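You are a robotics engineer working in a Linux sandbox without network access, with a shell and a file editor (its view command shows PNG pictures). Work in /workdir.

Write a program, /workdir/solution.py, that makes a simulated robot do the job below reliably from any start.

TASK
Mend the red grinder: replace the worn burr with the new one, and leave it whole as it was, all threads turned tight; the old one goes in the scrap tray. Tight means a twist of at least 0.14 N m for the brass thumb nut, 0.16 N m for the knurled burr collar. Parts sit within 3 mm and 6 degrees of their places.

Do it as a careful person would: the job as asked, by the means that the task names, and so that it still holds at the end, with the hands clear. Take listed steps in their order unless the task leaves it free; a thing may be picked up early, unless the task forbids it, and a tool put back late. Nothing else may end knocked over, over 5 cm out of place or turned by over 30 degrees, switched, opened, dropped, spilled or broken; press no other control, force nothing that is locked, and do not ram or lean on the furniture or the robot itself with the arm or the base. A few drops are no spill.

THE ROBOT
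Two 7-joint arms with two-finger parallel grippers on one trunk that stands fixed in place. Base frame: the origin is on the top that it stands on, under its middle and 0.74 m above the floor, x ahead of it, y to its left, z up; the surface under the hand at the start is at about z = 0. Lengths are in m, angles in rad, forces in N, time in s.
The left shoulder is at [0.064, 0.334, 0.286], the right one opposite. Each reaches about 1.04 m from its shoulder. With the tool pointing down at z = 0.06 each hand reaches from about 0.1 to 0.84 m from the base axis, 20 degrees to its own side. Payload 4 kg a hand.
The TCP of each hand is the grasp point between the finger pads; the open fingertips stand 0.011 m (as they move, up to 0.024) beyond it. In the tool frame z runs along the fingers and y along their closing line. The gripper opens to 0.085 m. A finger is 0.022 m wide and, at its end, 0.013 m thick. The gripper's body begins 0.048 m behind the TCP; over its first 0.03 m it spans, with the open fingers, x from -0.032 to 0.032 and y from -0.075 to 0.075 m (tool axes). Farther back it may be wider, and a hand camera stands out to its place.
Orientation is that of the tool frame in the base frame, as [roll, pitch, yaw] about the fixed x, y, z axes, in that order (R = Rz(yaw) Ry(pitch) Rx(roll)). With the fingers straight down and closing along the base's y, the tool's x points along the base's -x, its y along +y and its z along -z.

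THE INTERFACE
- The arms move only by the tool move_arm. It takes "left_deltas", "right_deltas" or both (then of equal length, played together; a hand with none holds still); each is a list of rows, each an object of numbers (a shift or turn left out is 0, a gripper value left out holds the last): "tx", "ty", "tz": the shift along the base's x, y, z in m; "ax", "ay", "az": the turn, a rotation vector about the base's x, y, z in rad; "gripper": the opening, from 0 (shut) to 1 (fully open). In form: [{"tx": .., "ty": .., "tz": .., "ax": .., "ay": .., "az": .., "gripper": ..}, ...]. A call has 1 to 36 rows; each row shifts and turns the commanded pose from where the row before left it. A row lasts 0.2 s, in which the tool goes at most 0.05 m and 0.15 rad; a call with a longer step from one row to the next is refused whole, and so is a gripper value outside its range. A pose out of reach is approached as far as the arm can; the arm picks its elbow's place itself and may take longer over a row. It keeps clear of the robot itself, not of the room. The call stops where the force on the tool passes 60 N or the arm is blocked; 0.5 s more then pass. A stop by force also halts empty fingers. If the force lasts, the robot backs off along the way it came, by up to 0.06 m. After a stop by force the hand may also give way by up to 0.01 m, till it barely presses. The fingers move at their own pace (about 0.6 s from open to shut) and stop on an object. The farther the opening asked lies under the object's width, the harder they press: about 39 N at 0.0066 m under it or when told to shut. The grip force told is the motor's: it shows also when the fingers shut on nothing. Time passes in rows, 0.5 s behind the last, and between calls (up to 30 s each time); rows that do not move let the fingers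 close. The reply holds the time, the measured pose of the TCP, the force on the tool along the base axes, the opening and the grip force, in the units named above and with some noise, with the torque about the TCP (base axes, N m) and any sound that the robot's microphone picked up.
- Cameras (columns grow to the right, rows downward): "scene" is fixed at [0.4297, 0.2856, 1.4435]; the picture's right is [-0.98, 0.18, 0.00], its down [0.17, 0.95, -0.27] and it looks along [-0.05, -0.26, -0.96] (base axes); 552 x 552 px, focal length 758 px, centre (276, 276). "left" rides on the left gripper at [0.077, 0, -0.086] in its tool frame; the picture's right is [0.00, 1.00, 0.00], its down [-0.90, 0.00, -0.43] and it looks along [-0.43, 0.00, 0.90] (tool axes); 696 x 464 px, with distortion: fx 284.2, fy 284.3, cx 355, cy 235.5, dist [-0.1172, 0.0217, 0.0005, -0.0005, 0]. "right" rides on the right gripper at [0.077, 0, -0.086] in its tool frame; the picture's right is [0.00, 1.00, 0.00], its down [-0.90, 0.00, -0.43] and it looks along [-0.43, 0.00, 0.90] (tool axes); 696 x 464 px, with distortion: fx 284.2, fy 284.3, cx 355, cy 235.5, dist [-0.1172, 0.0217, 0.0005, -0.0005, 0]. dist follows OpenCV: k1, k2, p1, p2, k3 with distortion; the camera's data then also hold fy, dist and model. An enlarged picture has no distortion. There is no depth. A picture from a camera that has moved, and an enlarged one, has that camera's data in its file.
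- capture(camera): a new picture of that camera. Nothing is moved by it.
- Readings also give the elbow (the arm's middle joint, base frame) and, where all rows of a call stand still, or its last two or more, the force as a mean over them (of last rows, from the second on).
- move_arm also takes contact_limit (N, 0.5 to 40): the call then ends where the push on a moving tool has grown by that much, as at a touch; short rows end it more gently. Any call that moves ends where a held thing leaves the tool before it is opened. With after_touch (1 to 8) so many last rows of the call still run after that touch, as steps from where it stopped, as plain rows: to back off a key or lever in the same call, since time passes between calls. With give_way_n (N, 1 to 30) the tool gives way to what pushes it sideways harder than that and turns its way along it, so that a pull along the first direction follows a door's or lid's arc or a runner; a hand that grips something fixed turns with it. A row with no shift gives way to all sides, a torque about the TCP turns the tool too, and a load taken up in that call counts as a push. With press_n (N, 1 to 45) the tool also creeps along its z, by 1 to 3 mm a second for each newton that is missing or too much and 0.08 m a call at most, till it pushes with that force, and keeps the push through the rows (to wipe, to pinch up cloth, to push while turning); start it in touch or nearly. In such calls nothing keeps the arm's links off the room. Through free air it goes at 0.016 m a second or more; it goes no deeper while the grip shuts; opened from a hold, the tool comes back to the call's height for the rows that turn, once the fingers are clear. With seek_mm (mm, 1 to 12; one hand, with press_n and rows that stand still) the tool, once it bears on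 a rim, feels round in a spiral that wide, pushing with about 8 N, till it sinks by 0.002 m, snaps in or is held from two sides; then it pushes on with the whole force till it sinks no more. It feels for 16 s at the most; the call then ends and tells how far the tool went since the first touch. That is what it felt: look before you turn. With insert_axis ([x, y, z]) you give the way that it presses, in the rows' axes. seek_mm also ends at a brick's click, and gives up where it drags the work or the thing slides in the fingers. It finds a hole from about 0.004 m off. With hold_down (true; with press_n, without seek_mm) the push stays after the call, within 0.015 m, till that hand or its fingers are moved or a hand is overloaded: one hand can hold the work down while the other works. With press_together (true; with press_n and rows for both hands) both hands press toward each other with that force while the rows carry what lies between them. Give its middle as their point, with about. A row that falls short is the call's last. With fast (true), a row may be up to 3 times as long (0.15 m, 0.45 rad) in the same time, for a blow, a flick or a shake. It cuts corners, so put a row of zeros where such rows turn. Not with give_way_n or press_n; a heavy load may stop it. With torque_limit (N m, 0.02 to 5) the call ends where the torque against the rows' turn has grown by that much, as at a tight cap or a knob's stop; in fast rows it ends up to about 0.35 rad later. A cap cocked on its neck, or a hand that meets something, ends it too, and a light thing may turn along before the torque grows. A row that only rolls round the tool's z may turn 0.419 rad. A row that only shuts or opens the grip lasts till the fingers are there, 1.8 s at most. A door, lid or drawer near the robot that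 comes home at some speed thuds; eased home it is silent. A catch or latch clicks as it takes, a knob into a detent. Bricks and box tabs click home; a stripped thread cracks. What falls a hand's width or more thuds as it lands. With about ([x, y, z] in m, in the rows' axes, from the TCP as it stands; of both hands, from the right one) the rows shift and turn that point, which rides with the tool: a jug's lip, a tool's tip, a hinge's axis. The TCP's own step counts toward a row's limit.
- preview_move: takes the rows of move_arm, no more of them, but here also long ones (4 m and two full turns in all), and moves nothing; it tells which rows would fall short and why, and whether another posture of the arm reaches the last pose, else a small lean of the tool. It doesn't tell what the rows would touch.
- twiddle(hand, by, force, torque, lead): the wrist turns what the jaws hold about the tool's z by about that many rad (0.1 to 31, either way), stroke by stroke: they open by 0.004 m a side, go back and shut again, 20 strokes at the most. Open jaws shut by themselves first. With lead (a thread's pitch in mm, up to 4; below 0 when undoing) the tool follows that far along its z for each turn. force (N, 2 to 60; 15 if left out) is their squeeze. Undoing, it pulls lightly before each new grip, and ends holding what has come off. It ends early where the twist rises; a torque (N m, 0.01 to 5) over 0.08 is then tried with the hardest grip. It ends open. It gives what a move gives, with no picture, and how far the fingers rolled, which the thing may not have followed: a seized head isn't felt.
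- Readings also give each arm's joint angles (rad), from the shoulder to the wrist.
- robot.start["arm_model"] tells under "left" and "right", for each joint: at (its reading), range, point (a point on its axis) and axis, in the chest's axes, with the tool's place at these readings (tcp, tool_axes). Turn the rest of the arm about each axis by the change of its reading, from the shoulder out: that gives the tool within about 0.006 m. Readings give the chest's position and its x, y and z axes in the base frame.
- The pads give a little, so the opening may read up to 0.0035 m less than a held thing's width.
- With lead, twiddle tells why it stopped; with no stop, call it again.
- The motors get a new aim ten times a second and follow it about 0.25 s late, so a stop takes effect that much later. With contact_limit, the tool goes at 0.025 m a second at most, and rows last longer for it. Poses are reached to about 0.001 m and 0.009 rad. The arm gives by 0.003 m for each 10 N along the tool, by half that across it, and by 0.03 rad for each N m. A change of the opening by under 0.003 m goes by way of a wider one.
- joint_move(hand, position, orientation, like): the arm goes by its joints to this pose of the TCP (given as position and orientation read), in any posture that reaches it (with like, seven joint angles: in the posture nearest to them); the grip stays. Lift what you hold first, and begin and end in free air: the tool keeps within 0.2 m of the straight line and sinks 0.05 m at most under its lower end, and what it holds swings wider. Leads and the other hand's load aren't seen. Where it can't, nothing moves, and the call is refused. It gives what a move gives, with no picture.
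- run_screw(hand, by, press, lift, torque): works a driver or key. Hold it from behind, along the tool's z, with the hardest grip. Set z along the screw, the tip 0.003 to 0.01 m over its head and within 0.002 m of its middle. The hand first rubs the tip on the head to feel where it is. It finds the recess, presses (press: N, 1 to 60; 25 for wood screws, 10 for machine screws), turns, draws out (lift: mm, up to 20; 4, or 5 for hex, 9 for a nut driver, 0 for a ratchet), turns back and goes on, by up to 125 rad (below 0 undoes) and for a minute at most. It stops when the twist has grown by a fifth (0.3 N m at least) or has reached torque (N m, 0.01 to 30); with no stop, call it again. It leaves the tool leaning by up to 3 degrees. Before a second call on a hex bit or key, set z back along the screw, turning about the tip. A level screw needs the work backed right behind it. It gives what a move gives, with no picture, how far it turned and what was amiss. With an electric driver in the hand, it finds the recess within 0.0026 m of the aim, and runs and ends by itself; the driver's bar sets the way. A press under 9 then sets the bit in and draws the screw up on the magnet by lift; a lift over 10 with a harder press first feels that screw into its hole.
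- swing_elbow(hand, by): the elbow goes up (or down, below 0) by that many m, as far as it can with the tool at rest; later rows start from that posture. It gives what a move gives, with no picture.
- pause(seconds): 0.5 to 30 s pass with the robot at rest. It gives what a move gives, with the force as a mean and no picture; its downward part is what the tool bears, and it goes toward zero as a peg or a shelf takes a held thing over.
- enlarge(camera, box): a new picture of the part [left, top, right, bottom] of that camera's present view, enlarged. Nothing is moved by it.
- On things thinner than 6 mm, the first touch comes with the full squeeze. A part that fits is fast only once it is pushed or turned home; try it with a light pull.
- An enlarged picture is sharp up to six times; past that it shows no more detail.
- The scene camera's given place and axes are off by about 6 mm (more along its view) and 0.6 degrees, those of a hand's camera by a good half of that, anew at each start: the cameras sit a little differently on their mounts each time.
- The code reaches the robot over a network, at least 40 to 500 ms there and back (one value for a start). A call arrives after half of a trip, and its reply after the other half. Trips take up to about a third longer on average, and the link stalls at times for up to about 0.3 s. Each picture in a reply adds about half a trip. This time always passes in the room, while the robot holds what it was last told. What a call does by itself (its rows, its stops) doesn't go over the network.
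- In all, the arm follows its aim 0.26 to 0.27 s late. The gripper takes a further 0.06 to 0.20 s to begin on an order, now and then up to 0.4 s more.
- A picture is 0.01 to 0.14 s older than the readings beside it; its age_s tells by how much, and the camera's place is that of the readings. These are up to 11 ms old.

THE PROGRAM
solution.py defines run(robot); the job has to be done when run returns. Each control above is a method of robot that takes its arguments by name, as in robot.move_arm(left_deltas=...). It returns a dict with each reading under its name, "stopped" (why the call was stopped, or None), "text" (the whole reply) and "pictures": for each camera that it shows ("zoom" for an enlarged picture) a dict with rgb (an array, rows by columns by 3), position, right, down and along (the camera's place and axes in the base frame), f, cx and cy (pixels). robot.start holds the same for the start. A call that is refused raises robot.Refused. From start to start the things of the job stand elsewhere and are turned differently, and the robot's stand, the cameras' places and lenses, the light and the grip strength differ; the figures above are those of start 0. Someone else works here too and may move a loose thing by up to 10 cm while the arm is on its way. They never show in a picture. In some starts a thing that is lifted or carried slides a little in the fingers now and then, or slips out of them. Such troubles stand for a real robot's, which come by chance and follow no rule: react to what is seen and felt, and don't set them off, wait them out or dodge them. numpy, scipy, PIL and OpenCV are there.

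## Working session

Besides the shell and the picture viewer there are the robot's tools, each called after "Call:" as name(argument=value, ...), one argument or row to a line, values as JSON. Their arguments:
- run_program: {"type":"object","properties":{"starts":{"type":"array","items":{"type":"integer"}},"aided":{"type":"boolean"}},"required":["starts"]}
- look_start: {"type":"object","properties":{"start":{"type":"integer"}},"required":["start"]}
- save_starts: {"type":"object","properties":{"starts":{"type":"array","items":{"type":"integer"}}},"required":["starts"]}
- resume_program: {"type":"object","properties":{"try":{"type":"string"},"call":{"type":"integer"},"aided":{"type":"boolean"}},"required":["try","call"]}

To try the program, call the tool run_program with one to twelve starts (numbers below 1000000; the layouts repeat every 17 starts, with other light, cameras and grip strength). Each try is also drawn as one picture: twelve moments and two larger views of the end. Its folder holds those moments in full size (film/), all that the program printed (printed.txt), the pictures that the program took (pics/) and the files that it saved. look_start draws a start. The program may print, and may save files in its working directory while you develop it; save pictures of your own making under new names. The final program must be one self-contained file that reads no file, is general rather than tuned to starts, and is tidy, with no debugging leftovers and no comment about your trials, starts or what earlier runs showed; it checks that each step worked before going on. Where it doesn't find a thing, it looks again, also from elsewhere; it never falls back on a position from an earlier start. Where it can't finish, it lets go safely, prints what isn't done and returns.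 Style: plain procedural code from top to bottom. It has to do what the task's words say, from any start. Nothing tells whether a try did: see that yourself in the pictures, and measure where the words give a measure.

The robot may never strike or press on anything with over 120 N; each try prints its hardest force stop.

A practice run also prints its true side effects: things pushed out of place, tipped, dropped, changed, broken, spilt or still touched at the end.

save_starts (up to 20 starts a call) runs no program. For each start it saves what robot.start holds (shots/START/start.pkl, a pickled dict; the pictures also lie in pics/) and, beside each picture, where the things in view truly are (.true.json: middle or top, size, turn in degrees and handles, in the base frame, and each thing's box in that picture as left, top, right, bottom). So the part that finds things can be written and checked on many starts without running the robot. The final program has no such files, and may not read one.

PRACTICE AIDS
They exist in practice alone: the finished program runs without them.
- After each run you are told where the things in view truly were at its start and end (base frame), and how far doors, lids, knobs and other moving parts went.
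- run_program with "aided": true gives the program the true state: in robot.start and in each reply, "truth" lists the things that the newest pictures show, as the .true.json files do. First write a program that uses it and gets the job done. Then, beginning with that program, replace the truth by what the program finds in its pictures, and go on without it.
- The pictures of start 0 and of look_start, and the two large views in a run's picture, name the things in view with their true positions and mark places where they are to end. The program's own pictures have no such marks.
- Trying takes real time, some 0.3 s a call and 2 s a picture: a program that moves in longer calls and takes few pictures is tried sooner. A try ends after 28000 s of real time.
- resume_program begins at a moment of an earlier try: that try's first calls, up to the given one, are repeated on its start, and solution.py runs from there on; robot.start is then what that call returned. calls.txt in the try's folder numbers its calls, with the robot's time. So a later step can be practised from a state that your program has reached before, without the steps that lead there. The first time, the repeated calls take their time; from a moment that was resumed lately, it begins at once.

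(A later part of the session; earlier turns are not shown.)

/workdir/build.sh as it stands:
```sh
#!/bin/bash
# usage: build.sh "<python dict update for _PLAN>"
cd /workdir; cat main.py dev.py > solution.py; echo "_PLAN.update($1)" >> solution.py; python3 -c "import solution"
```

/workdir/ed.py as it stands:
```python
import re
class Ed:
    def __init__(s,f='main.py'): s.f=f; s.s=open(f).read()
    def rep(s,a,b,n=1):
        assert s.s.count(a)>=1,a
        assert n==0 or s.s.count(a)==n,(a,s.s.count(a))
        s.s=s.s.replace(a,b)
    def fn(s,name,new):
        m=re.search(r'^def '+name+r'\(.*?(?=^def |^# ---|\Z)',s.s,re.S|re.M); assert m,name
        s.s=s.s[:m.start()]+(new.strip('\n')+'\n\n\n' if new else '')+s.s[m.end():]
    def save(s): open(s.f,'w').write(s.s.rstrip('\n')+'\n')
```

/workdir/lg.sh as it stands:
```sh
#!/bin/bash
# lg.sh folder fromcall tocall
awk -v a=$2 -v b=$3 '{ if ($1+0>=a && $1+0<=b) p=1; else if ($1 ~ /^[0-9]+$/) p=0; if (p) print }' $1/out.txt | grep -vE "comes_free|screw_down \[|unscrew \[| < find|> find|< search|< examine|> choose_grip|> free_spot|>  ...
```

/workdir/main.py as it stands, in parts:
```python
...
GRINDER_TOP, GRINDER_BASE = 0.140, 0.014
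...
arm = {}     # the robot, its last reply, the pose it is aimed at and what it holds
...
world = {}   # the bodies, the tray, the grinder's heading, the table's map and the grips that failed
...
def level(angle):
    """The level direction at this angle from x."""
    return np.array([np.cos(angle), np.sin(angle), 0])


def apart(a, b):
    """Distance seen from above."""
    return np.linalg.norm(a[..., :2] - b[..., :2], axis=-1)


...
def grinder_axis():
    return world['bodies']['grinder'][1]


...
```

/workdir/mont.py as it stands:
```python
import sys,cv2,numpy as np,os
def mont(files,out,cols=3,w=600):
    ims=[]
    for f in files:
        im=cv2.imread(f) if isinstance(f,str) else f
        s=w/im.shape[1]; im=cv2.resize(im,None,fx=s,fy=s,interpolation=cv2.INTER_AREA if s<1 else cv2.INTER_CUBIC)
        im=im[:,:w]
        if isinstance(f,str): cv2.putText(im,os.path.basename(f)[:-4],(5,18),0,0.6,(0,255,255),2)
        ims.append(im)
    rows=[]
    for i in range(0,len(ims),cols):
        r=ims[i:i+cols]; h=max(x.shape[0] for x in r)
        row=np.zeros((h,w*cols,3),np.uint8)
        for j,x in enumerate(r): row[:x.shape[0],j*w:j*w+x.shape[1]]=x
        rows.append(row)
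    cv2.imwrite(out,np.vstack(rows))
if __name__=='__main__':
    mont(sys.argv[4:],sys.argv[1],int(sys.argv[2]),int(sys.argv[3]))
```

View /workdir/runs/022_start40/film.png

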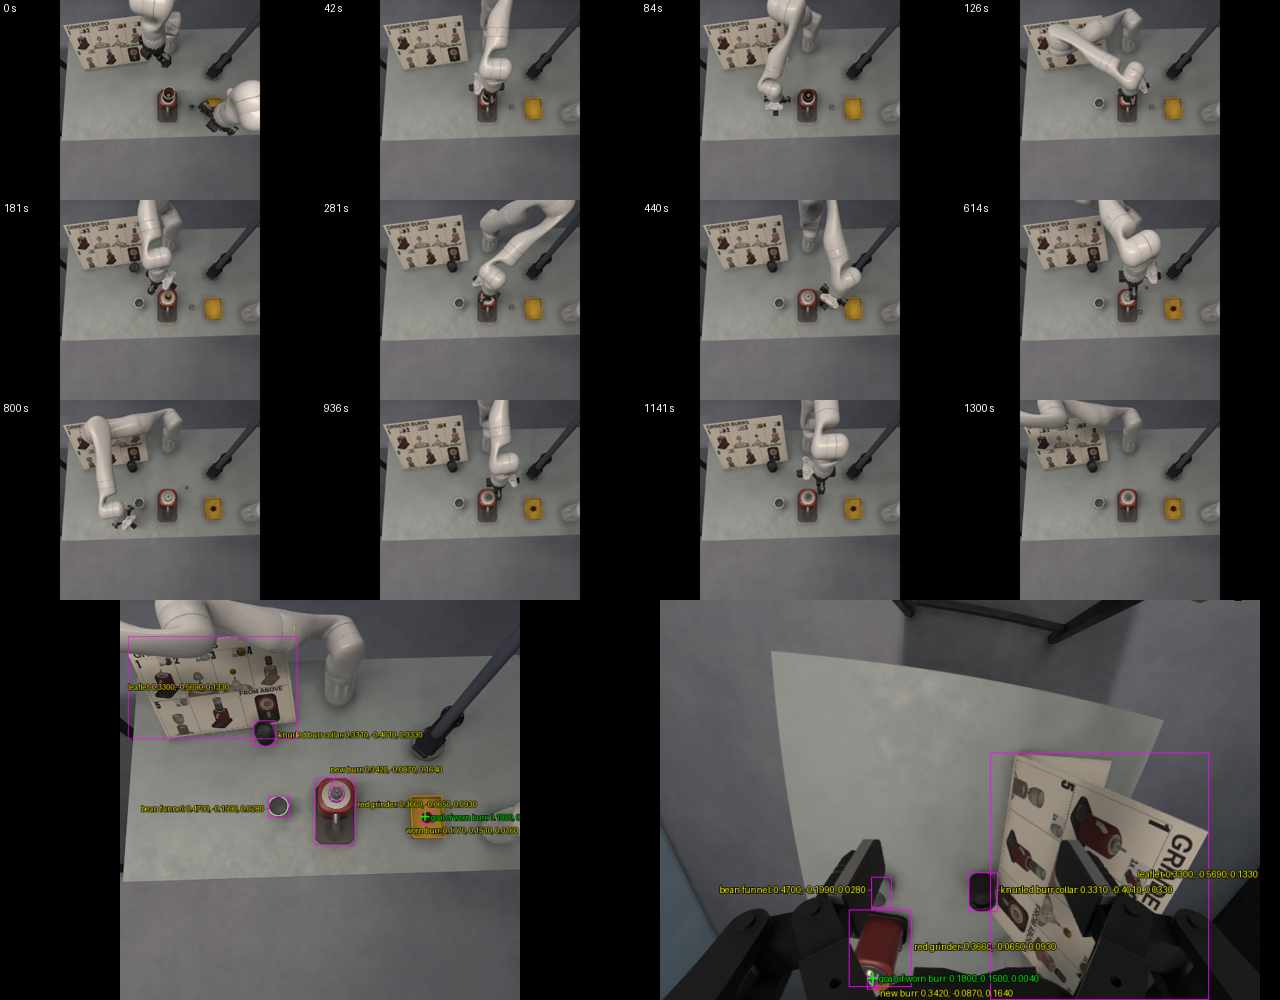

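```bash
cd /workdir && grep -n "leant\|blocked" runs/022_start40/out.txt | cut -c1-420; grep -l "leant" runs/0*/out.txt; cat runs/022_start40/printed.txt | tail -20
```

```text
227: 365  821.1      travel [0.5917, -0.2036, 0.0994] F [-0.6, 0.0, -0.6] M 0.0 o 0.0496 j7 0.524 e 0.3961 the right upper arm leant on something, up to 25 N hardest press of base, trunk or arm so far: 44 N stops so far: 1 stopped in row 4 (right hand): the arm was blocked (upper arm on something outside); the commanded pose is now the measured one
runs/016_start12/out.txt
runs/016_start13/out.txt
runs/019_start23/out.txt
runs/020_start22/out.txt
runs/020_start29/out.txt
runs/020_start30/out.txt
runs/022_start40/out.txt
DROP collar at [0.3471, -0.1608, 0.2398] call 91
The collar slipped out of the fingers.
DROP worn burr at [0.2737, 0.0116, 0.2089] call 195
The worn burr slipped out of the fingers.
DROP new burr at [0.3418, -0.0868, 0.2559] call 257
The new burr slipped out of the fingers.
The new burr slipped out of the fingers.
The new burr slipped out of the fingers.
DROP nut at [0.2966, -0.0791, 0.2377] call 431
The nut slipped out of the fingers.
Stopped: the nut was not found. Not done: fit the nut, fit the collar, fit the funnel, check the worn burr
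 545 1298.9     set_opening [0.6327, -0.5778, 0.3635] F [-0.12, 0.13, 0.12] M 0.01 o 0.0852 j7 -0.209 e 0.5352 hardest press of base, trunk or arm so far: 44 N stops so far: 1
 545 1300.1  END minelbow 0.3961 wall 2093 mount [-2.808, 1.641, 4.212, -4.891, 3.64, -5.208] bias [-0.839, -0.171, 0.0] [76.852, -0.046, -86.047] heading 45.0
```

```bash
cd /workdir && for r in 016_start12 016_start13 019_start23 020_start22 020_start29 020_start30; do echo == $r; grep -n "leant" runs/$r/out.txt | cut -c1-330 | head -3; done; ./lg.sh runs/022_start40 340 372 200; sed -n 355,370p runs/022_start40/calls.txt | cut -c1-200
```

```text
== 016_start12
287: 358  816.5       travel [0.2539, 0.042, 0.0741] F [-1.1, 0.1, -0.6] M -0.02 o 0.0413 j7 0.932 the right upper arm leant on something, up to 21 N hardest press of base, trunk or arm so far: 40 N
289: 360  822.6       pick [0.2538, 0.0434, 0.0749] F [-0.4, -0.8, 0.4] M 0.02 o 0.0413 j7 0.916 the right upper arm leant on something, up to 23 N hardest press of base, trunk or arm so far: 41 N
290: 361  824.7       close_on [0.2561, 0.0425, 0.0637] F [0.1, -0.3, -0.4] M 0.02 o 0.0413 j7 0.997 the right upper arm leant on something, up to 37 N hardest press of base, trunk or arm so far: 68 N stops so far: 1 stopped in row 4 (right hand): the arm was blocked (upper arm on something outside); the commanded pose is now th
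== 016_start13
265: 367  659.4      travel [0.5536, -0.164, 0.0678] F [0.8, -0.2, -0.3] M -0.04 o 0.0592 j7 0.915 the right upper arm leant on something, up to 21 N
266: 368  665.8      set_down [0.555, -0.165, 0.0464] F [-1.4, 1.0, -0.9] M -0.01 o 0.0592 j7 0.911 the right upper arm leant on something, up to 55 N hardest press of base, trunk or arm so far: 55 N
267: 369  669.0      set_opening [0.5552, -0.1645, 0.046] F [-0.16, 0.0, -0.05] M -0.01 o 0.0807 j7 0.909 the right upper arm leant on something, up to 58 N hardest press of base, trunk or arm so far: 58 N
== 019_start23
346: 561 1147.7       travel [0.1777, 0.1505, 0.1438] F [0.0, -0.2, -0.6] M -0.01 o 0.0759 j7 0.037 e 0.574 the right forearm leant on something, up to 8 N
== 020_start22
43:  74  172.0      travel [0.6525, -0.383, 0.0967] F [0.1, 0.2, -0.3] M 0.01 o 0.0599 j7 2.15 e 0.3391 the right upper arm leant on something, up to 28 N
45:  76  175.4      set_down [0.6518, -0.383, 0.0493] F [0.0, -0.5, -0.4] M 0.0 o 0.0599 j7 2.232 e 0.3233 the right upper arm leant on something, up to 7 N stopped in row 25 (right hand): the force on the tool changed by as much as was asked; the commanded pose now lies on the row's line, as far
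== 020_start29
190: 312  638.5       travel [0.0492, 0.2002, 0.36] F [0.2, -0.6, -1.9] M 0.0 o 0.026 j7 -1.943 e 0.6068 the left upper arm leant on something, up to 15 N
== 020_start30
344: 545 1098.3      travel [0.53, -0.1651, 0.0946] F [-0.5, -0.6, -0.4] M -0.03 o 0.0597 j7 1.038 e 0.3287 the right upper arm leant on something, up to 5 N
341 pick #65 0.76 <new burr [637.5, -171.0, 19.2] t115> err [0.7, 0.2, 0.2] t115
343 close_on [0.6345, -0.173, 0.0273] F [-0.4, 0.3, 1.0] o 0.0503 e 0.4834
346 > park
348 < free_spot [[0.59, -0.2, 0.0],-1.500]
351 set_down [0.5892, -0.1905, 0.0279] F [-0.2, -0.8, 0.3] o 0.0335 e 0.4629 TOUCH25 
356 examine #66 0.73 <new burr [592.4, -188.0, 19.1] t115> err [0.2, 0.1, -0.0] t115
359 examine #67 0.66 <new burr [592.3, -188.1, 18.8] t115> err [0.1, 0.0, -0.3] t115
359 > pick <new burr [592.3, -188.1, 18.8] t115>
360 < choose_grip [-1.586, 0.838, 0.0]
365 travel [0.5917, -0.2036, 0.0994] F [-0.6, 0.0, -0.6] o 0.0496 e 0.3961 the right upper arm leant on something, up to 25 N 
365 > go_home
366 go_up [0.5898, -0.2038, 0.274] F [0.6, 0.0, 0.8] o 0.0496 e 0.5395 
367 go_up [0.591, -0.2038, 0.4013] F [-0.1, 0.2, 0.7] o 0.0496 e 0.6004 
368 go_home [0.3803, -0.2, 0.4498] F [0.0, -0.9, -0.1] o 0.0496 e 0.7027 
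369 travel [0.4407, -0.2024, 0.3698] F [1.0, 0.5, -0.4] o 0.0496 e 0.7009 
370 travel [0.5156, -0.2006, 0.268] F [0.4, 0.6, 0.6] o 0.0496 e 0.6691 
371 travel [0.5916, -0.2018, 0.1692] F [0.8, 0.4, 0.3] o 0.0496 e 0.5793 
372 travel [0.5908, -0.2017, 0.0794] F [0.4, 0.7, 0.4] o 0.0496 e 0.5291 
355 802.9 s move_arm
356 803.1 s enlarge
357 805.9 s preview_move
358 809.6 s move_arm
359 809.8 s enlarge
360 814.5 s preview_move
361 815.7 s move_arm
362 817.5 s move_arm
363 819.3 s move_arm
364 821.1 s move_arm
365 823.5 s move_arm
366 825.3 s move_arm
367 827.0 s move_arm
368 830.4 s joint_move
369 832.2 s move_arm
370 834.0 s move_arm
```

```bash
cd /workdir && ./lg.sh runs/022_start40 428 480 170; cat show.py
```

```text
428 set_opening [0.1902, -0.0593, 0.0257] F [0.12, -0.09, -0.07] o 0.0191 e 0.6385 
429 pick [0.1895, -0.0601, 0.0471] F [0.2, -0.2, 0.2] o 0.0191 e 0.6528 
429 > seat nut
DROP nut at [0.2966, -0.0791, 0.2377] call 431
432 travel [0.2965, -0.0791, 0.2375] F [0.04, 0.1, 0.14] o 0.0002 e 0.7 
The nut slipped out of the fingers.
433 set_opening [0.2965, -0.0791, 0.2375] F [-0.04, -0.02, 0.25] o 0.0852 e 0.7 
434 travel [0.3436, -0.0878, 0.2607] F [0.6, 0.1, -0.7] o 0.0852 e 0.6911 
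435 examine_axis #82 0.24 <nut [342.0, -86.6, 174.4] t0> err [71.0, -11.6, 157.9] t0
435 > search nut
435 > examine_top nut
436 travel [0.342, -0.0865, 0.2601] F [-0.1, 0.7, -0.9] o 0.0852 e 0.6966 
438 travel [0.3417, -0.0867, 0.2603] F [-0.4, -0.1, 0.0] o 0.0852 e 0.7007 
439 examine_top #84 0.00 <nut [343.0, -84.6, 140.0] t22> err [74.6, -8.6, 122.9] t0
439 > changed_places nut
440 set_opening [0.3418, -0.0868, 0.2603] F [-0.06, 0.04, 0.1] o 0.0852 e 0.7007 
441 travel [0.3445, -0.0813, 0.419] F [0.6, 0.3, -0.6] o 0.0852 e 0.6989 
443 travel [0.3437, -0.0802, 0.4194] F [0.2, 0.4, 0.1] o 0.0852 e 0.7031 
445 travel [0.3436, -0.0801, 0.4195] F [0.5, 0.0, -0.5] o 0.0852 e 0.7042 
447 travel [0.2993, 0.0799, 0.4492] F [-0.5, 0.0, -0.5] o 0.0852 e 0.6636 
448 < changed_places [[0.463, -0.155, 0.0], [0.308, -0.358, 0.0], [0.428, -0.205, 0.0], [0.258, -0.04, 0.0]]
450 travel [0.4616, -0.1549, 0.1305] F [0.5, -0.3, 0.1] o 0.0852 e 0.6524 
451 examine #89 0.39 <nut [479.5, -174.1, 5.4] t52> err [205.3, -104.1, -14.0] t0
453 travel [0.4614, -0.154, 0.1293] F [-0.5, 0.3, 0.0] o 0.0852 e 0.6441 
454 examine #90 0.32 <nut [469.0, -183.1, 5.5] t52> err [200.7, -102.9, -13.9] t0
454 examine #90 0.38 <nut [481.2, -170.2, 10.1] t78> err [204.6, -99.9, -12.3] t0
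456 travel [0.3051, -0.3579, 0.2901] F [-0.5, 0.3, -0.2] o 0.0852 e 0.7038 
457 settle [0.3071, -0.3575, 0.29] F [-0.7, 0.1, -0.4] o 0.0852 e 0.7034 
458 examine #91 0.46 <nut [322.1, -380.3, 5.4] t52> err [56.0, -302.0, -14.0] t0
460 travel [0.3075, -0.3575, 0.3057] F [0.2, -0.2, 0.1] o 0.0852 e 0.7004 
461 examine #92 0.37 <nut [321.9, -379.9, 5.4] t52> err [56.1, -302.2, -14.0] t0
461 examine #92 0.36 <nut [326.4, -367.2, 9.7] t80> err [55.8, -299.5, -13.0] t0
463 travel [0.4279, -0.2044, 0.1306] F [0.4, -0.3, 0.2] o 0.0852 e 0.6532 
464 examine #93 0.21 <nut [441.5, -199.6, -0.0] t0> err [170.5, -124.5, -16.5] t0
466 travel [0.2582, -0.0409, 0.1306] F [-0.2, -0.1, 0.4] o 0.0852 e 0.6441 
467 examine #94 0.18 <nut [274.3, -49.9, 5.4] t52> err [-2.3, 23.1, -14.0] t0
469 travel [0.1807, 0.1513, 0.1349] F [0.3, -0.9, -0.3] o 0.0852 e 0.6227 
470 settle [0.1795, 0.1493, 0.1348] F [-0.2, -0.7, 0.5] o 0.0852 e 0.6232 
471 examine #95 0.26 <nut [154.4, 181.8, 5.4] t52> err [-111.5, 253.7, -14.0] t0
473 travel [0.1792, 0.1493, 0.1344] F [0.4, 0.2, -0.3] o 0.0852 e 0.6334 
474 examine #96 0.21 <nut [163.9, 165.7, 10.4] t90> err [-103.8, 234.0, -13.6] t0
474 examine #96 0.19 <nut [163.1, 97.6, 6.7] t38> err [-103.4, 171.4, -11.4] t0
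476 travel [0.4031, -0.0273, 0.1434] F [-0.3, -0.2, 0.0] o 0.0852 e 0.6444 
477 examine #97 0.48 <nut [365.9, -47.6, 24.4] t90> err [90.1, 33.2, 0.4] t0
479 travel [0.4029, -0.0274, 0.2012] F [0.6, 0.4, -0.3] o 0.0852 e 0.6667 
480 examine #98 0.28 <nut [436.0, -26.5, 10.2] t88> err [157.5, 48.9, -13.6] t0
480 examine #98 0.33 <nut [436.0, -26.5, 13.6] t97> err [172.5, 48.5, -11.2] t0
"""usage: show.py run_folder out cols w idx..."""
import sys,pickle,cv2,numpy as np
import main as M
from mont import mont
def load(folder):
    D=pickle.load(open(folder+'/log2.pkl','rb'))
    M.world.update(D['world']); M.camera.update(D['camera']); M.arm['held']=None
    return D
def pic(D,i,dev=False):
    p=dict(D['log'][i]); p['rgb']=cv2.imdecode(p['rgb'],1)
    if dev:
        M.arm['reply']={'right_opening':p['opening']}
        q=M.develop(p); q.update({k:p[k] for k in('eye','axes','tcp','tool')}); return q
    return p
def drawn(D,i,fits=True):
    p=pic(D,i); im=p['rgb'][:,:,::-1].copy()
    im=np.clip(255*(im/255.)**0.7,0,255).astype(np.uint8)
    for bodies,others,score in (p.get('fits',[])[-1:] if fits else []):
        for u,v in M.project(p,M.outline(p,bodies,others)[0]): cv2.circle(im,(int(u*16),int(v*16)),18,(0,255,0),-1,16,4)
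        cv2.putText(im,f'{bodies[0][0]} {score:.2f}',(5,50),0,0.8,(0,255,255),2)
    cv2.putText(im,f'#{i}',(5,22),0,0.8,(0,255,255),2)
    return im
if __name__=='__main__':
    D=load(sys.argv[1]); mont([drawn(D,int(i)) for i in sys.argv[5:]],sys.argv[2],int(sys.argv[3]),int(sys.argv[4]))
```

```bash
cd /workdir && cp main.py main_v4.py && python3 - <<'E'
from ed import Ed
e=Ed()
e.rep("GRINDER_TOP, GRINDER_BASE = 0.140, 0.014","GRINDER_TOP, GRINDER_BASE = 0.140, 0.016")
e.rep("ELBOW_LOW = 0.45","ELBOW_LOW = 0.52")
e.rep("""    arm['held'] = (name, (foot - position) @ tool, axis @ tool)
""","""    arm.update(held=(name, (foot - position) @ tool, axis @ tool), grip_lean=arm['aim'][4])
""")
e.rep("axis, lean = arm['held'][2], arm['aim'][4]","axis, lean = arm['held'][2], arm['grip_lean']")
e.rep('''    """Look for a lost part: on the grinder, where the table has changed, and then all over."""''',
'''    """Look for a lost part: on the grinder, where the table has changed, in the nooks, and then all over."""''')
e.rep("""    places += [(world['tray'][0], 0.055), (grinder_axis() + 0.085 * level(world['heading']), 0.05)]
""","""    nooks = [grinder_axis() + 0.08 * level(world['heading'] + turn) for turn in np.radians(np.arange(0, 360, 72))]
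    places += [(point, 0.052) for point in sorted([world['tray'][0], *nooks], key=lambda p: apart(p, world['lost']))]
""")
e.save()
E
awk 'length>120' main.py; ./build.sh "p=0.45,most=4,each=1"
```

```text
(no output)
```

Call:
run_program(
  starts=[38,40,42,47,48,49,50,51],
  aided=true,
)

```text
start 38: the program ran to its end; ended at 1314 s after 606 calls; force stops 0; side effects: gr burr worn was dropped, not set down; picture: runs/023_start38/film.png
truly, at the start (base frame, m): red grinder middle [0.52, -0.142, 0.093], turned 134.0 degrees; new burr middle [0.434, -0.049, 0.012], turned 15.0 degrees; bean funnel middle [0.497, -0.164, 0.223], turned 134.0 degrees; brass thumb nut middle [0.497, -0.164, 0.183], turned 134.0 degrees; knurled burr collar middle [0.497, -0.164, 0.173], turned 134.0 degrees; worn burr middle [0.497, -0.164, 0.164], turned 134.0 degrees; scrap top [0.294, -0.007, 0.004], turned -60.0 degrees; scrap tray middle [0.294, -0.007, 0.014], turned -60.0 degrees
truly, at the end (base frame, m): red grinder middle [0.52, -0.143, 0.093], turned 135.0 degrees; new burr middle [0.497, -0.165, 0.164], turned -124.0 degrees; bean funnel middle [0.608, -0.28, 0.028], turned 135.0 degrees; brass thumb nut middle [0.497, -0.165, 0.183], turned -137.0 degrees; knurled burr collar middle [0.331, -0.201, 0.033], turned -136.0 degrees; worn burr middle [0.294, -0.005, 0.016], turned 127.0 degrees; scrap top [0.294, -0.007, 0.004], turned -60.0 degrees; scrap tray middle [0.294, -0.007, 0.014], turned -60.0 degrees; leaflet middle [0.38, -0.514, 0.133], turned 148.0 degrees
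DROP funnel at [0.5206, -0.1872, 0.3] call 50
The funnel slipped out of the fingers.
The nut slipped out of the fingers.
DROP worn burr at [0.2953, -0.0054, 0.1486] call 298
The worn burr slipped out of the fingers.
DROP new burr at [0.4562, -0.091, 0.2081] call 333
The new burr slipped out of the fingers.
DROP collar at [0.4277, -0.1811, 0.2497] call 518
The collar slipped out of the fingers.
Stopped: the hand could not get to [ 0.5  -0.17  0.29]. Not done: fit the collar, fit the funnel, check the worn burr
 606 1311.5     go_up [0.3334, -0.2005, 0.4009] F [-1.2, -0.5, -0.1] M -0.02 o 0.0852 j7 2.845 e 0.6145 hardest press of base, trunk or arm so far: 47 N stops so far: 1
 606 1314.0  END minelbow 0.3755 wall 1718 mount [-1.321, 1.04, -6.133, -1.982, 3.349, -4.528] bias [-0.29, 1.033, 0.0] [76.844, -0.057, -86.211] heading 45.0

start 40: the program ran to its end; ended at 1579 s after 807 calls; force stops 0; side effects: gr burr worn was dropped, not set down; gr collar was dropped, not set down; gr hopper was dropped, not set down; gr burr was dropped, not set down; picture: runs/023_start40/film.png
truly, at the start (base frame, m): red grinder middle [0.366, -0.065, 0.093], turned 133.0 degrees; new burr middle [0.261, 0.046, 0.012], turned 61.0 degrees; bean funnel middle [0.343, -0.087, 0.223], turned 133.0 degrees; brass thumb nut middle [0.343, -0.087, 0.183], turned 133.0 degrees; knurled burr collar middle [0.343, -0.087, 0.173], turned 133.0 degrees; worn burr middle [0.343, -0.087, 0.164], turned 133.0 degrees; scrap top [0.18, 0.15, 0.004], turned -136.0 degrees
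truly, at the end (base frame, m): red grinder middle [0.327, -0.076, 0.093], turned 152.0 degrees; new burr middle [0.312, -0.104, 0.164], turned 36.0 degrees; bean funnel middle [0.544, -0.333, 0.028], turned 128.0 degrees; brass thumb nut middle [0.312, -0.104, 0.189], turned -95.0 degrees; knurled burr collar middle [0.354, -0.406, 0.033], turned -51.0 degrees; worn burr middle [0.176, 0.152, 0.016], turned -59.0 degrees; scrap top [0.18, 0.15, 0.004], turned -136.0 degrees; leaflet middle [0.335, -0.562, 0.133], turned 142.0 degrees; scrap tray middle [0.18, 0.15, 0.014], turned -136.0 degrees
The funnel slipped out of the fingers.
DROP collar at [0.3461, -0.1604, 0.2397] call 105
The collar slipped out of the fingers.
DROP worn burr at [0.2744, 0.0117, 0.2087] call 215
The worn burr slipped out of the fingers.
DROP new burr at [0.3432, -0.0872, 0.254] call 282
The new burr slipped out of the fingers.
The new burr slipped out of the fingers.
DROP nut at [0.3879, -0.0936, 0.2463] call 410
The nut slipped out of the fingers.
The nut slipped out of the fingers.
The nut slipped out of the fingers.
Stopped: the hand could not get to [ 0.34 -0.09  0.24]. Not done: fit the nut, fit the collar, fit the funnel, check the worn burr
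 807 1577.5     go_up [0.3112, -0.2008, 0.2074] F [0.3, 0.2, 0.1] M -0.02 o 0.0853 j7 -3.074 e 0.3969 right hand out of reach, approached as far as the arm can: row 1 (row 1: joint 6, 7 at its end (1 
 807 1578.5  END minelbow 0.3691 wall 2135 mount [-2.297, 1.797, 4.219, -4.543, 1.237, -1.509] bias [-1.001, -0.142, 0.0] [76.754, -0.005, -86.149] heading 45.0

start 42: the program ran to its end; ended at 1286 s after 651 calls; force stops 0; side effects: none; picture: runs/023_start42/film.png
truly, at the start (base frame, m): red grinder middle [0.514, -0.182, 0.093], turned 122.0 degrees; new burr middle [0.407, 0.082, 0.012], turned 104.0 degrees; bean funnel middle [0.487, -0.198, 0.223], turned 122.0 degrees; brass thumb nut middle [0.487, -0.198, 0.183], turned 122.0 degrees; knurled burr collar middle [0.487, -0.198, 0.173], turned 122.0 degrees; scrap top [0.296, -0.004, 0.004], turned -120.0 degrees; leaflet middle [0.381, -0.556, 0.133], turned 145.0 degrees; scrap tray middle [0.296, -0.004, 0.014], turned -120.0 degrees
truly, at the end (base frame, m): red grinder middle [0.514, -0.182, 0.093], turned 122.0 degrees; new burr middle [0.487, -0.199, 0.164], turned 104.0 degrees; bean funnel middle [0.572, -0.363, 0.028], turned 119.0 degrees; brass thumb nut middle [0.582, -0.303, 0.01], turned -165.0 degrees; knurled burr collar middle [0.311, -0.2, 0.033], turned -125.0 degrees; worn burr middle [0.295, -0.001, 0.018], turned 116.0 degrees; scrap top [0.296, -0.004, 0.004], turned -120.0 degrees; leaflet middle [0.381, -0.556, 0.133], turned 145.0 degrees
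DROP worn burr at [0.3903, -0.0985, 0.2056] call 185
The worn burr slipped out of the fingers.
DROP nut at [0.555, -0.2226, 0.2116] call 274
The nut slipped out of the fingers.
Stopped: the nut could not be fitted. Not done: fit the nut, fit the collar, fit the funnel, check the worn burr
 649 1282.5  > withdraw
 651 1286.1  END minelbow 0.4088 wall 1619 mount [0.949, 1.163, -3.703, 0.405, -5.838, 6.791] bias [1.087, -0.043, 0.0] [76.927, -0.172, -86.133] heading 33.0

start 47: the program ran to its end; ended at 965 s after 495 calls; force stops 0; side effects: none; picture: runs/023_start47/film.png
truly, at the start (base frame, m): red grinder middle [0.378, -0.118, 0.093], turned 158.0 degrees; new burr middle [0.318, 0.157, 0.012], turned -38.0 degrees; bean funnel middle [0.366, -0.147, 0.223], turned 158.0 degrees; brass thumb nut middle [0.366, -0.147, 0.183], turned 158.0 degrees; knurled burr collar middle [0.366, -0.147, 0.173], turned 158.0 degrees; scrap top [0.191, 0.134, 0.004], turned 135.0 degrees; scrap tray middle [0.191, 0.134, 0.014], turned 135.0 degrees
truly, at the end (base frame, m): red grinder middle [0.377, -0.119, 0.093], turned 158.0 degrees; new burr middle [0.365, -0.149, 0.164], turned -36.0 degrees; bean funnel middle [0.365, -0.148, 0.223], turned 152.0 degrees; knurled burr collar middle [0.365, -0.148, 0.173], turned -161.0 degrees; worn burr middle [0.189, 0.135, 0.016], turned 155.0 degrees; scrap top [0.191, 0.134, 0.004], turned 135.0 degrees; scrap tray middle [0.191, 0.134, 0.014], turned 135.0 degrees
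DROP nut at [0.4304, -0.3, 0.1013] call 174
The nut slipped out of the fingers.
DROP collar at [0.378, -0.1456, 0.2913] call 334
The collar slipped out of the fingers.
The grinder is mended, and the worn burr is in the scrap tray.
 493  959.6  > withdraw
 495  964.9  END minelbow 0.4811 wall 1536 mount [-1.761, -0.009, -6.822, 3.557, -2.858, -6.32] bias [0.797, 0.122, 0.0] [76.872, -0.103, -86.086] heading 69.0

start 48: the program ran to its end; ended at 865 s after 326 calls; force stops 0; side effects: gr nut on the floor; picture: runs/023_start48/film.png
truly, at the start (base frame, m): red grinder middle [0.401, -0.025, 0.093], turned 113.0 degrees; new burr middle [0.329, -0.17, 0.012], turned 47.0 degrees; bean funnel middle [0.372, -0.037, 0.223], turned 113.0 degrees; brass thumb nut middle [0.372, -0.037, 0.183], turned 113.0 degrees; knurled burr collar middle [0.372, -0.037, 0.173], turned 113.0 degrees; scrap top [0.253, 0.171, 0.004], turned -96.0 degrees; leaflet middle [0.427, -0.522, 0.133], turned 122.0 degrees; scrap tray middle [0.253, 0.171, 0.014], turned -96.0 degrees
truly, at the end (base frame, m): red grinder middle [0.401, -0.025, 0.093], turned 114.0 degrees; new burr middle [0.329, -0.17, 0.012], turned 47.0 degrees; bean funnel middle [0.45, -0.181, 0.028], turned 115.0 degrees; brass thumb nut middle [0.837, -0.137, -0.73], turned -85.0 degrees; knurled burr collar middle [0.21, -0.14, 0.033], turned -131.0 degrees; worn burr middle [0.372, -0.037, 0.164], turned 114.0 degrees; scrap top [0.253, 0.171, 0.004], turned -96.0 degrees; leaflet middle [0.427, -0.522, 0.133], turned 122.0 degrees
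DROP funnel at [0.3885, -0.0673, 0.2987] call 44
The funnel slipped out of the fingers.
DROP nut at [0.4233, -0.0676, 0.2116] call 171
The nut slipped out of the fingers.
Stopped: the nut was not found. Not done: take off the nut, take off the worn burr, fit the new burr, fit the nut, fit the collar, fit the funnel, check the worn burr
 325  863.7  > withdraw
 326  865.1  END minelbow 0.4615 wall 1442 mount [-0.905, -0.325, -0.221, 5.656, 3.077, -4.229] bias [-0.869, 0.7, 0.0] [76.838, -0.075, -86.151] heading 27.0

start 49: the program ran to its end; ended at 927 s after 436 calls; force stops 0; side effects: none; picture: runs/023_start49/film.png
truly, at the start (base frame, m): red grinder middle [0.435, -0.234, 0.093], turned -175.0 degrees; new burr middle [0.269, -0.115, 0.012], turned -178.0 degrees; bean funnel middle [0.437, -0.266, 0.223], turned -175.0 degrees; brass thumb nut middle [0.437, -0.266, 0.183], turned -175.0 degrees; knurled burr collar middle [0.437, -0.266, 0.173], turned -175.0 degrees; scrap top [0.307, 0.016, 0.004], turned -51.0 degrees; scrap tray middle [0.307, 0.016, 0.014], turned -51.0 degrees; leaflet middle [0.319, -0.54, 0.133], turned 125.0 degrees
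truly, at the end (base frame, m): red grinder middle [0.434, -0.236, 0.093], turned -174.0 degrees; new burr middle [0.437, -0.267, 0.164], turned 67.0 degrees; bean funnel middle [0.436, -0.268, 0.223], turned -123.0 degrees; brass thumb nut middle [0.437, -0.267, 0.183], turned -93.0 degrees; knurled burr collar middle [0.437, -0.267, 0.173], turned 45.0 degrees; worn burr middle [0.306, 0.018, 0.016], turned 80.0 degrees; scrap top [0.307, 0.016, 0.004], turned -51.0 degrees; scrap tray middle [0.307, 0.016, 0.014], turned -51.0 degrees
DROP funnel at [0.5102, -0.4208, 0.1788] call 46
The funnel slipped out of the fingers.
DROP worn burr at [0.3346, -0.0458, 0.196] call 185
The worn burr slipped out of the fingers.
DROP new burr at [0.3398, -0.1799, 0.1501] call 233
The new burr slipped out of the fingers.
The grinder is mended, and the worn burr is in the scrap tray.
 434  921.5  > withdraw
 436  926.8  END minelbow 0.5053 wall 1351 mount [0.404, 2.349, -1.586, 2.119, -3.683, 1.186] bias [-0.82, -0.002, 0.0] [76.786, 0.153, -86.14] heading 96.00000000000001

start 50: the program ran to its end; ended at 1534 s after 725 calls; force stops 0; side effects: gr burr worn was dropped, not set down; gr collar was dropped, not set down; gr burr was dropped, not set down; picture: runs/023_start50/film.png
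truly, at the start (base frame, m): red grinder middle [0.439, -0.118, 0.093], turned 77.0 degrees; new burr middle [0.29, 0.046, 0.012], turned -40.0 degrees; bean funnel middle [0.408, -0.111, 0.223], turned 77.0 degrees; brass thumb nut middle [0.408, -0.111, 0.183], turned 77.0 degrees; knurled burr collar middle [0.408, -0.111, 0.173], turned 77.0 degrees; scrap top [0.191, 0.134, 0.004], turned 135.0 degrees; scrap tray middle [0.191, 0.134, 0.014], turned 135.0 degrees
truly, at the end (base frame, m): red grinder middle [0.437, -0.12, 0.093], turned 78.0 degrees; new burr middle [0.406, -0.113, 0.164], turned -63.0 degrees; bean funnel middle [0.406, -0.113, 0.223], turned 77.0 degrees; knurled burr collar middle [0.406, -0.113, 0.173], turned -141.0 degrees; worn burr middle [0.188, 0.136, 0.016], turned 12.0 degrees; scrap top [0.19, 0.135, 0.004], turned 136.0 degrees; scrap tray middle [0.19, 0.135, 0.014], turned 136.0 degrees
DROP collar at [0.4186, -0.0475, 0.2752] call 94
The collar slipped out of the fingers.
DROP nut at [0.4091, -0.0151, 0.1392] call 246
The nut slipped out of the fingers.
DROP worn burr at [0.2757, 0.0387, 0.2036] call 289
The worn burr slipped out of the fingers.
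DROP new burr at [0.395, -0.0978, 0.2561] call 377
The new burr slipped out of the fingers.
The grinder is mended, and the worn burr is in the scrap tray.
 723 1528.2  > withdraw
 725 1533.8  END minelbow 0.4162 wall 2085 mount [1.625, 1.516, 3.454, -0.835, -8.272, 4.205] bias [-0.036, -0.773, 0.0] [76.722, -0.021, -86.17] heading 348.0

start 51: the program ran to its end; ended at 1375 s after 588 calls; force stops 0; side effects: none; picture: runs/023_start51/film.png
truly, at the start (base frame, m): red grinder middle [0.478, -0.14, 0.093], turned 86.0 degrees; new burr middle [0.299, 0.038, 0.012], turned -159.0 degrees; bean funnel middle [0.446, -0.138, 0.223], turned 86.0 degrees; brass thumb nut middle [0.446, -0.138, 0.183], turned 86.0 degrees; knurled burr collar middle [0.446, -0.138, 0.173], turned 86.0 degrees; scrap top [0.156, 0.099, 0.004], turned 135.0 degrees; scrap tray middle [0.156, 0.099, 0.014], turned 135.0 degrees
truly, at the end (base frame, m): red grinder middle [0.477, -0.139, 0.093], turned 88.0 degrees; new burr middle [0.445, -0.137, 0.164], turned -142.0 degrees; bean funnel middle [0.445, -0.138, 0.223], turned 86.0 degrees; brass thumb nut middle [0.445, -0.137, 0.183], turned -167.0 degrees; knurled burr collar middle [0.445, -0.137, 0.173], turned -86.0 degrees; worn burr middle [0.154, 0.1, 0.016], turned -114.0 degrees; scrap top [0.156, 0.099, 0.004], turned 135.0 degrees; scrap tray middle [0.156, 0.099, 0.014], turned 135.0 degrees
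DROP worn burr at [0.3919, -0.095, 0.25] call 183
The worn burr slipped out of the fingers.
DROP new burr at [0.3248, 0.0105, 0.098] call 249
The new burr slipped out of the fingers.
DROP collar at [0.6175, -0.2717, 0.1311] call 442
The collar slipped out of the fingers.
The grinder is mended, and the worn burr is in the scrap tray.
 586 1367.2  > withdraw
 588 1374.6  END minelbow 0.4933 wall 1906 mount [1.61, 0.204, -5.866, 1.086, 0.298, -5.031] bias [-1.057, -0.173, 0.0] [76.912, -0.005, -86.149] heading 357.0
```

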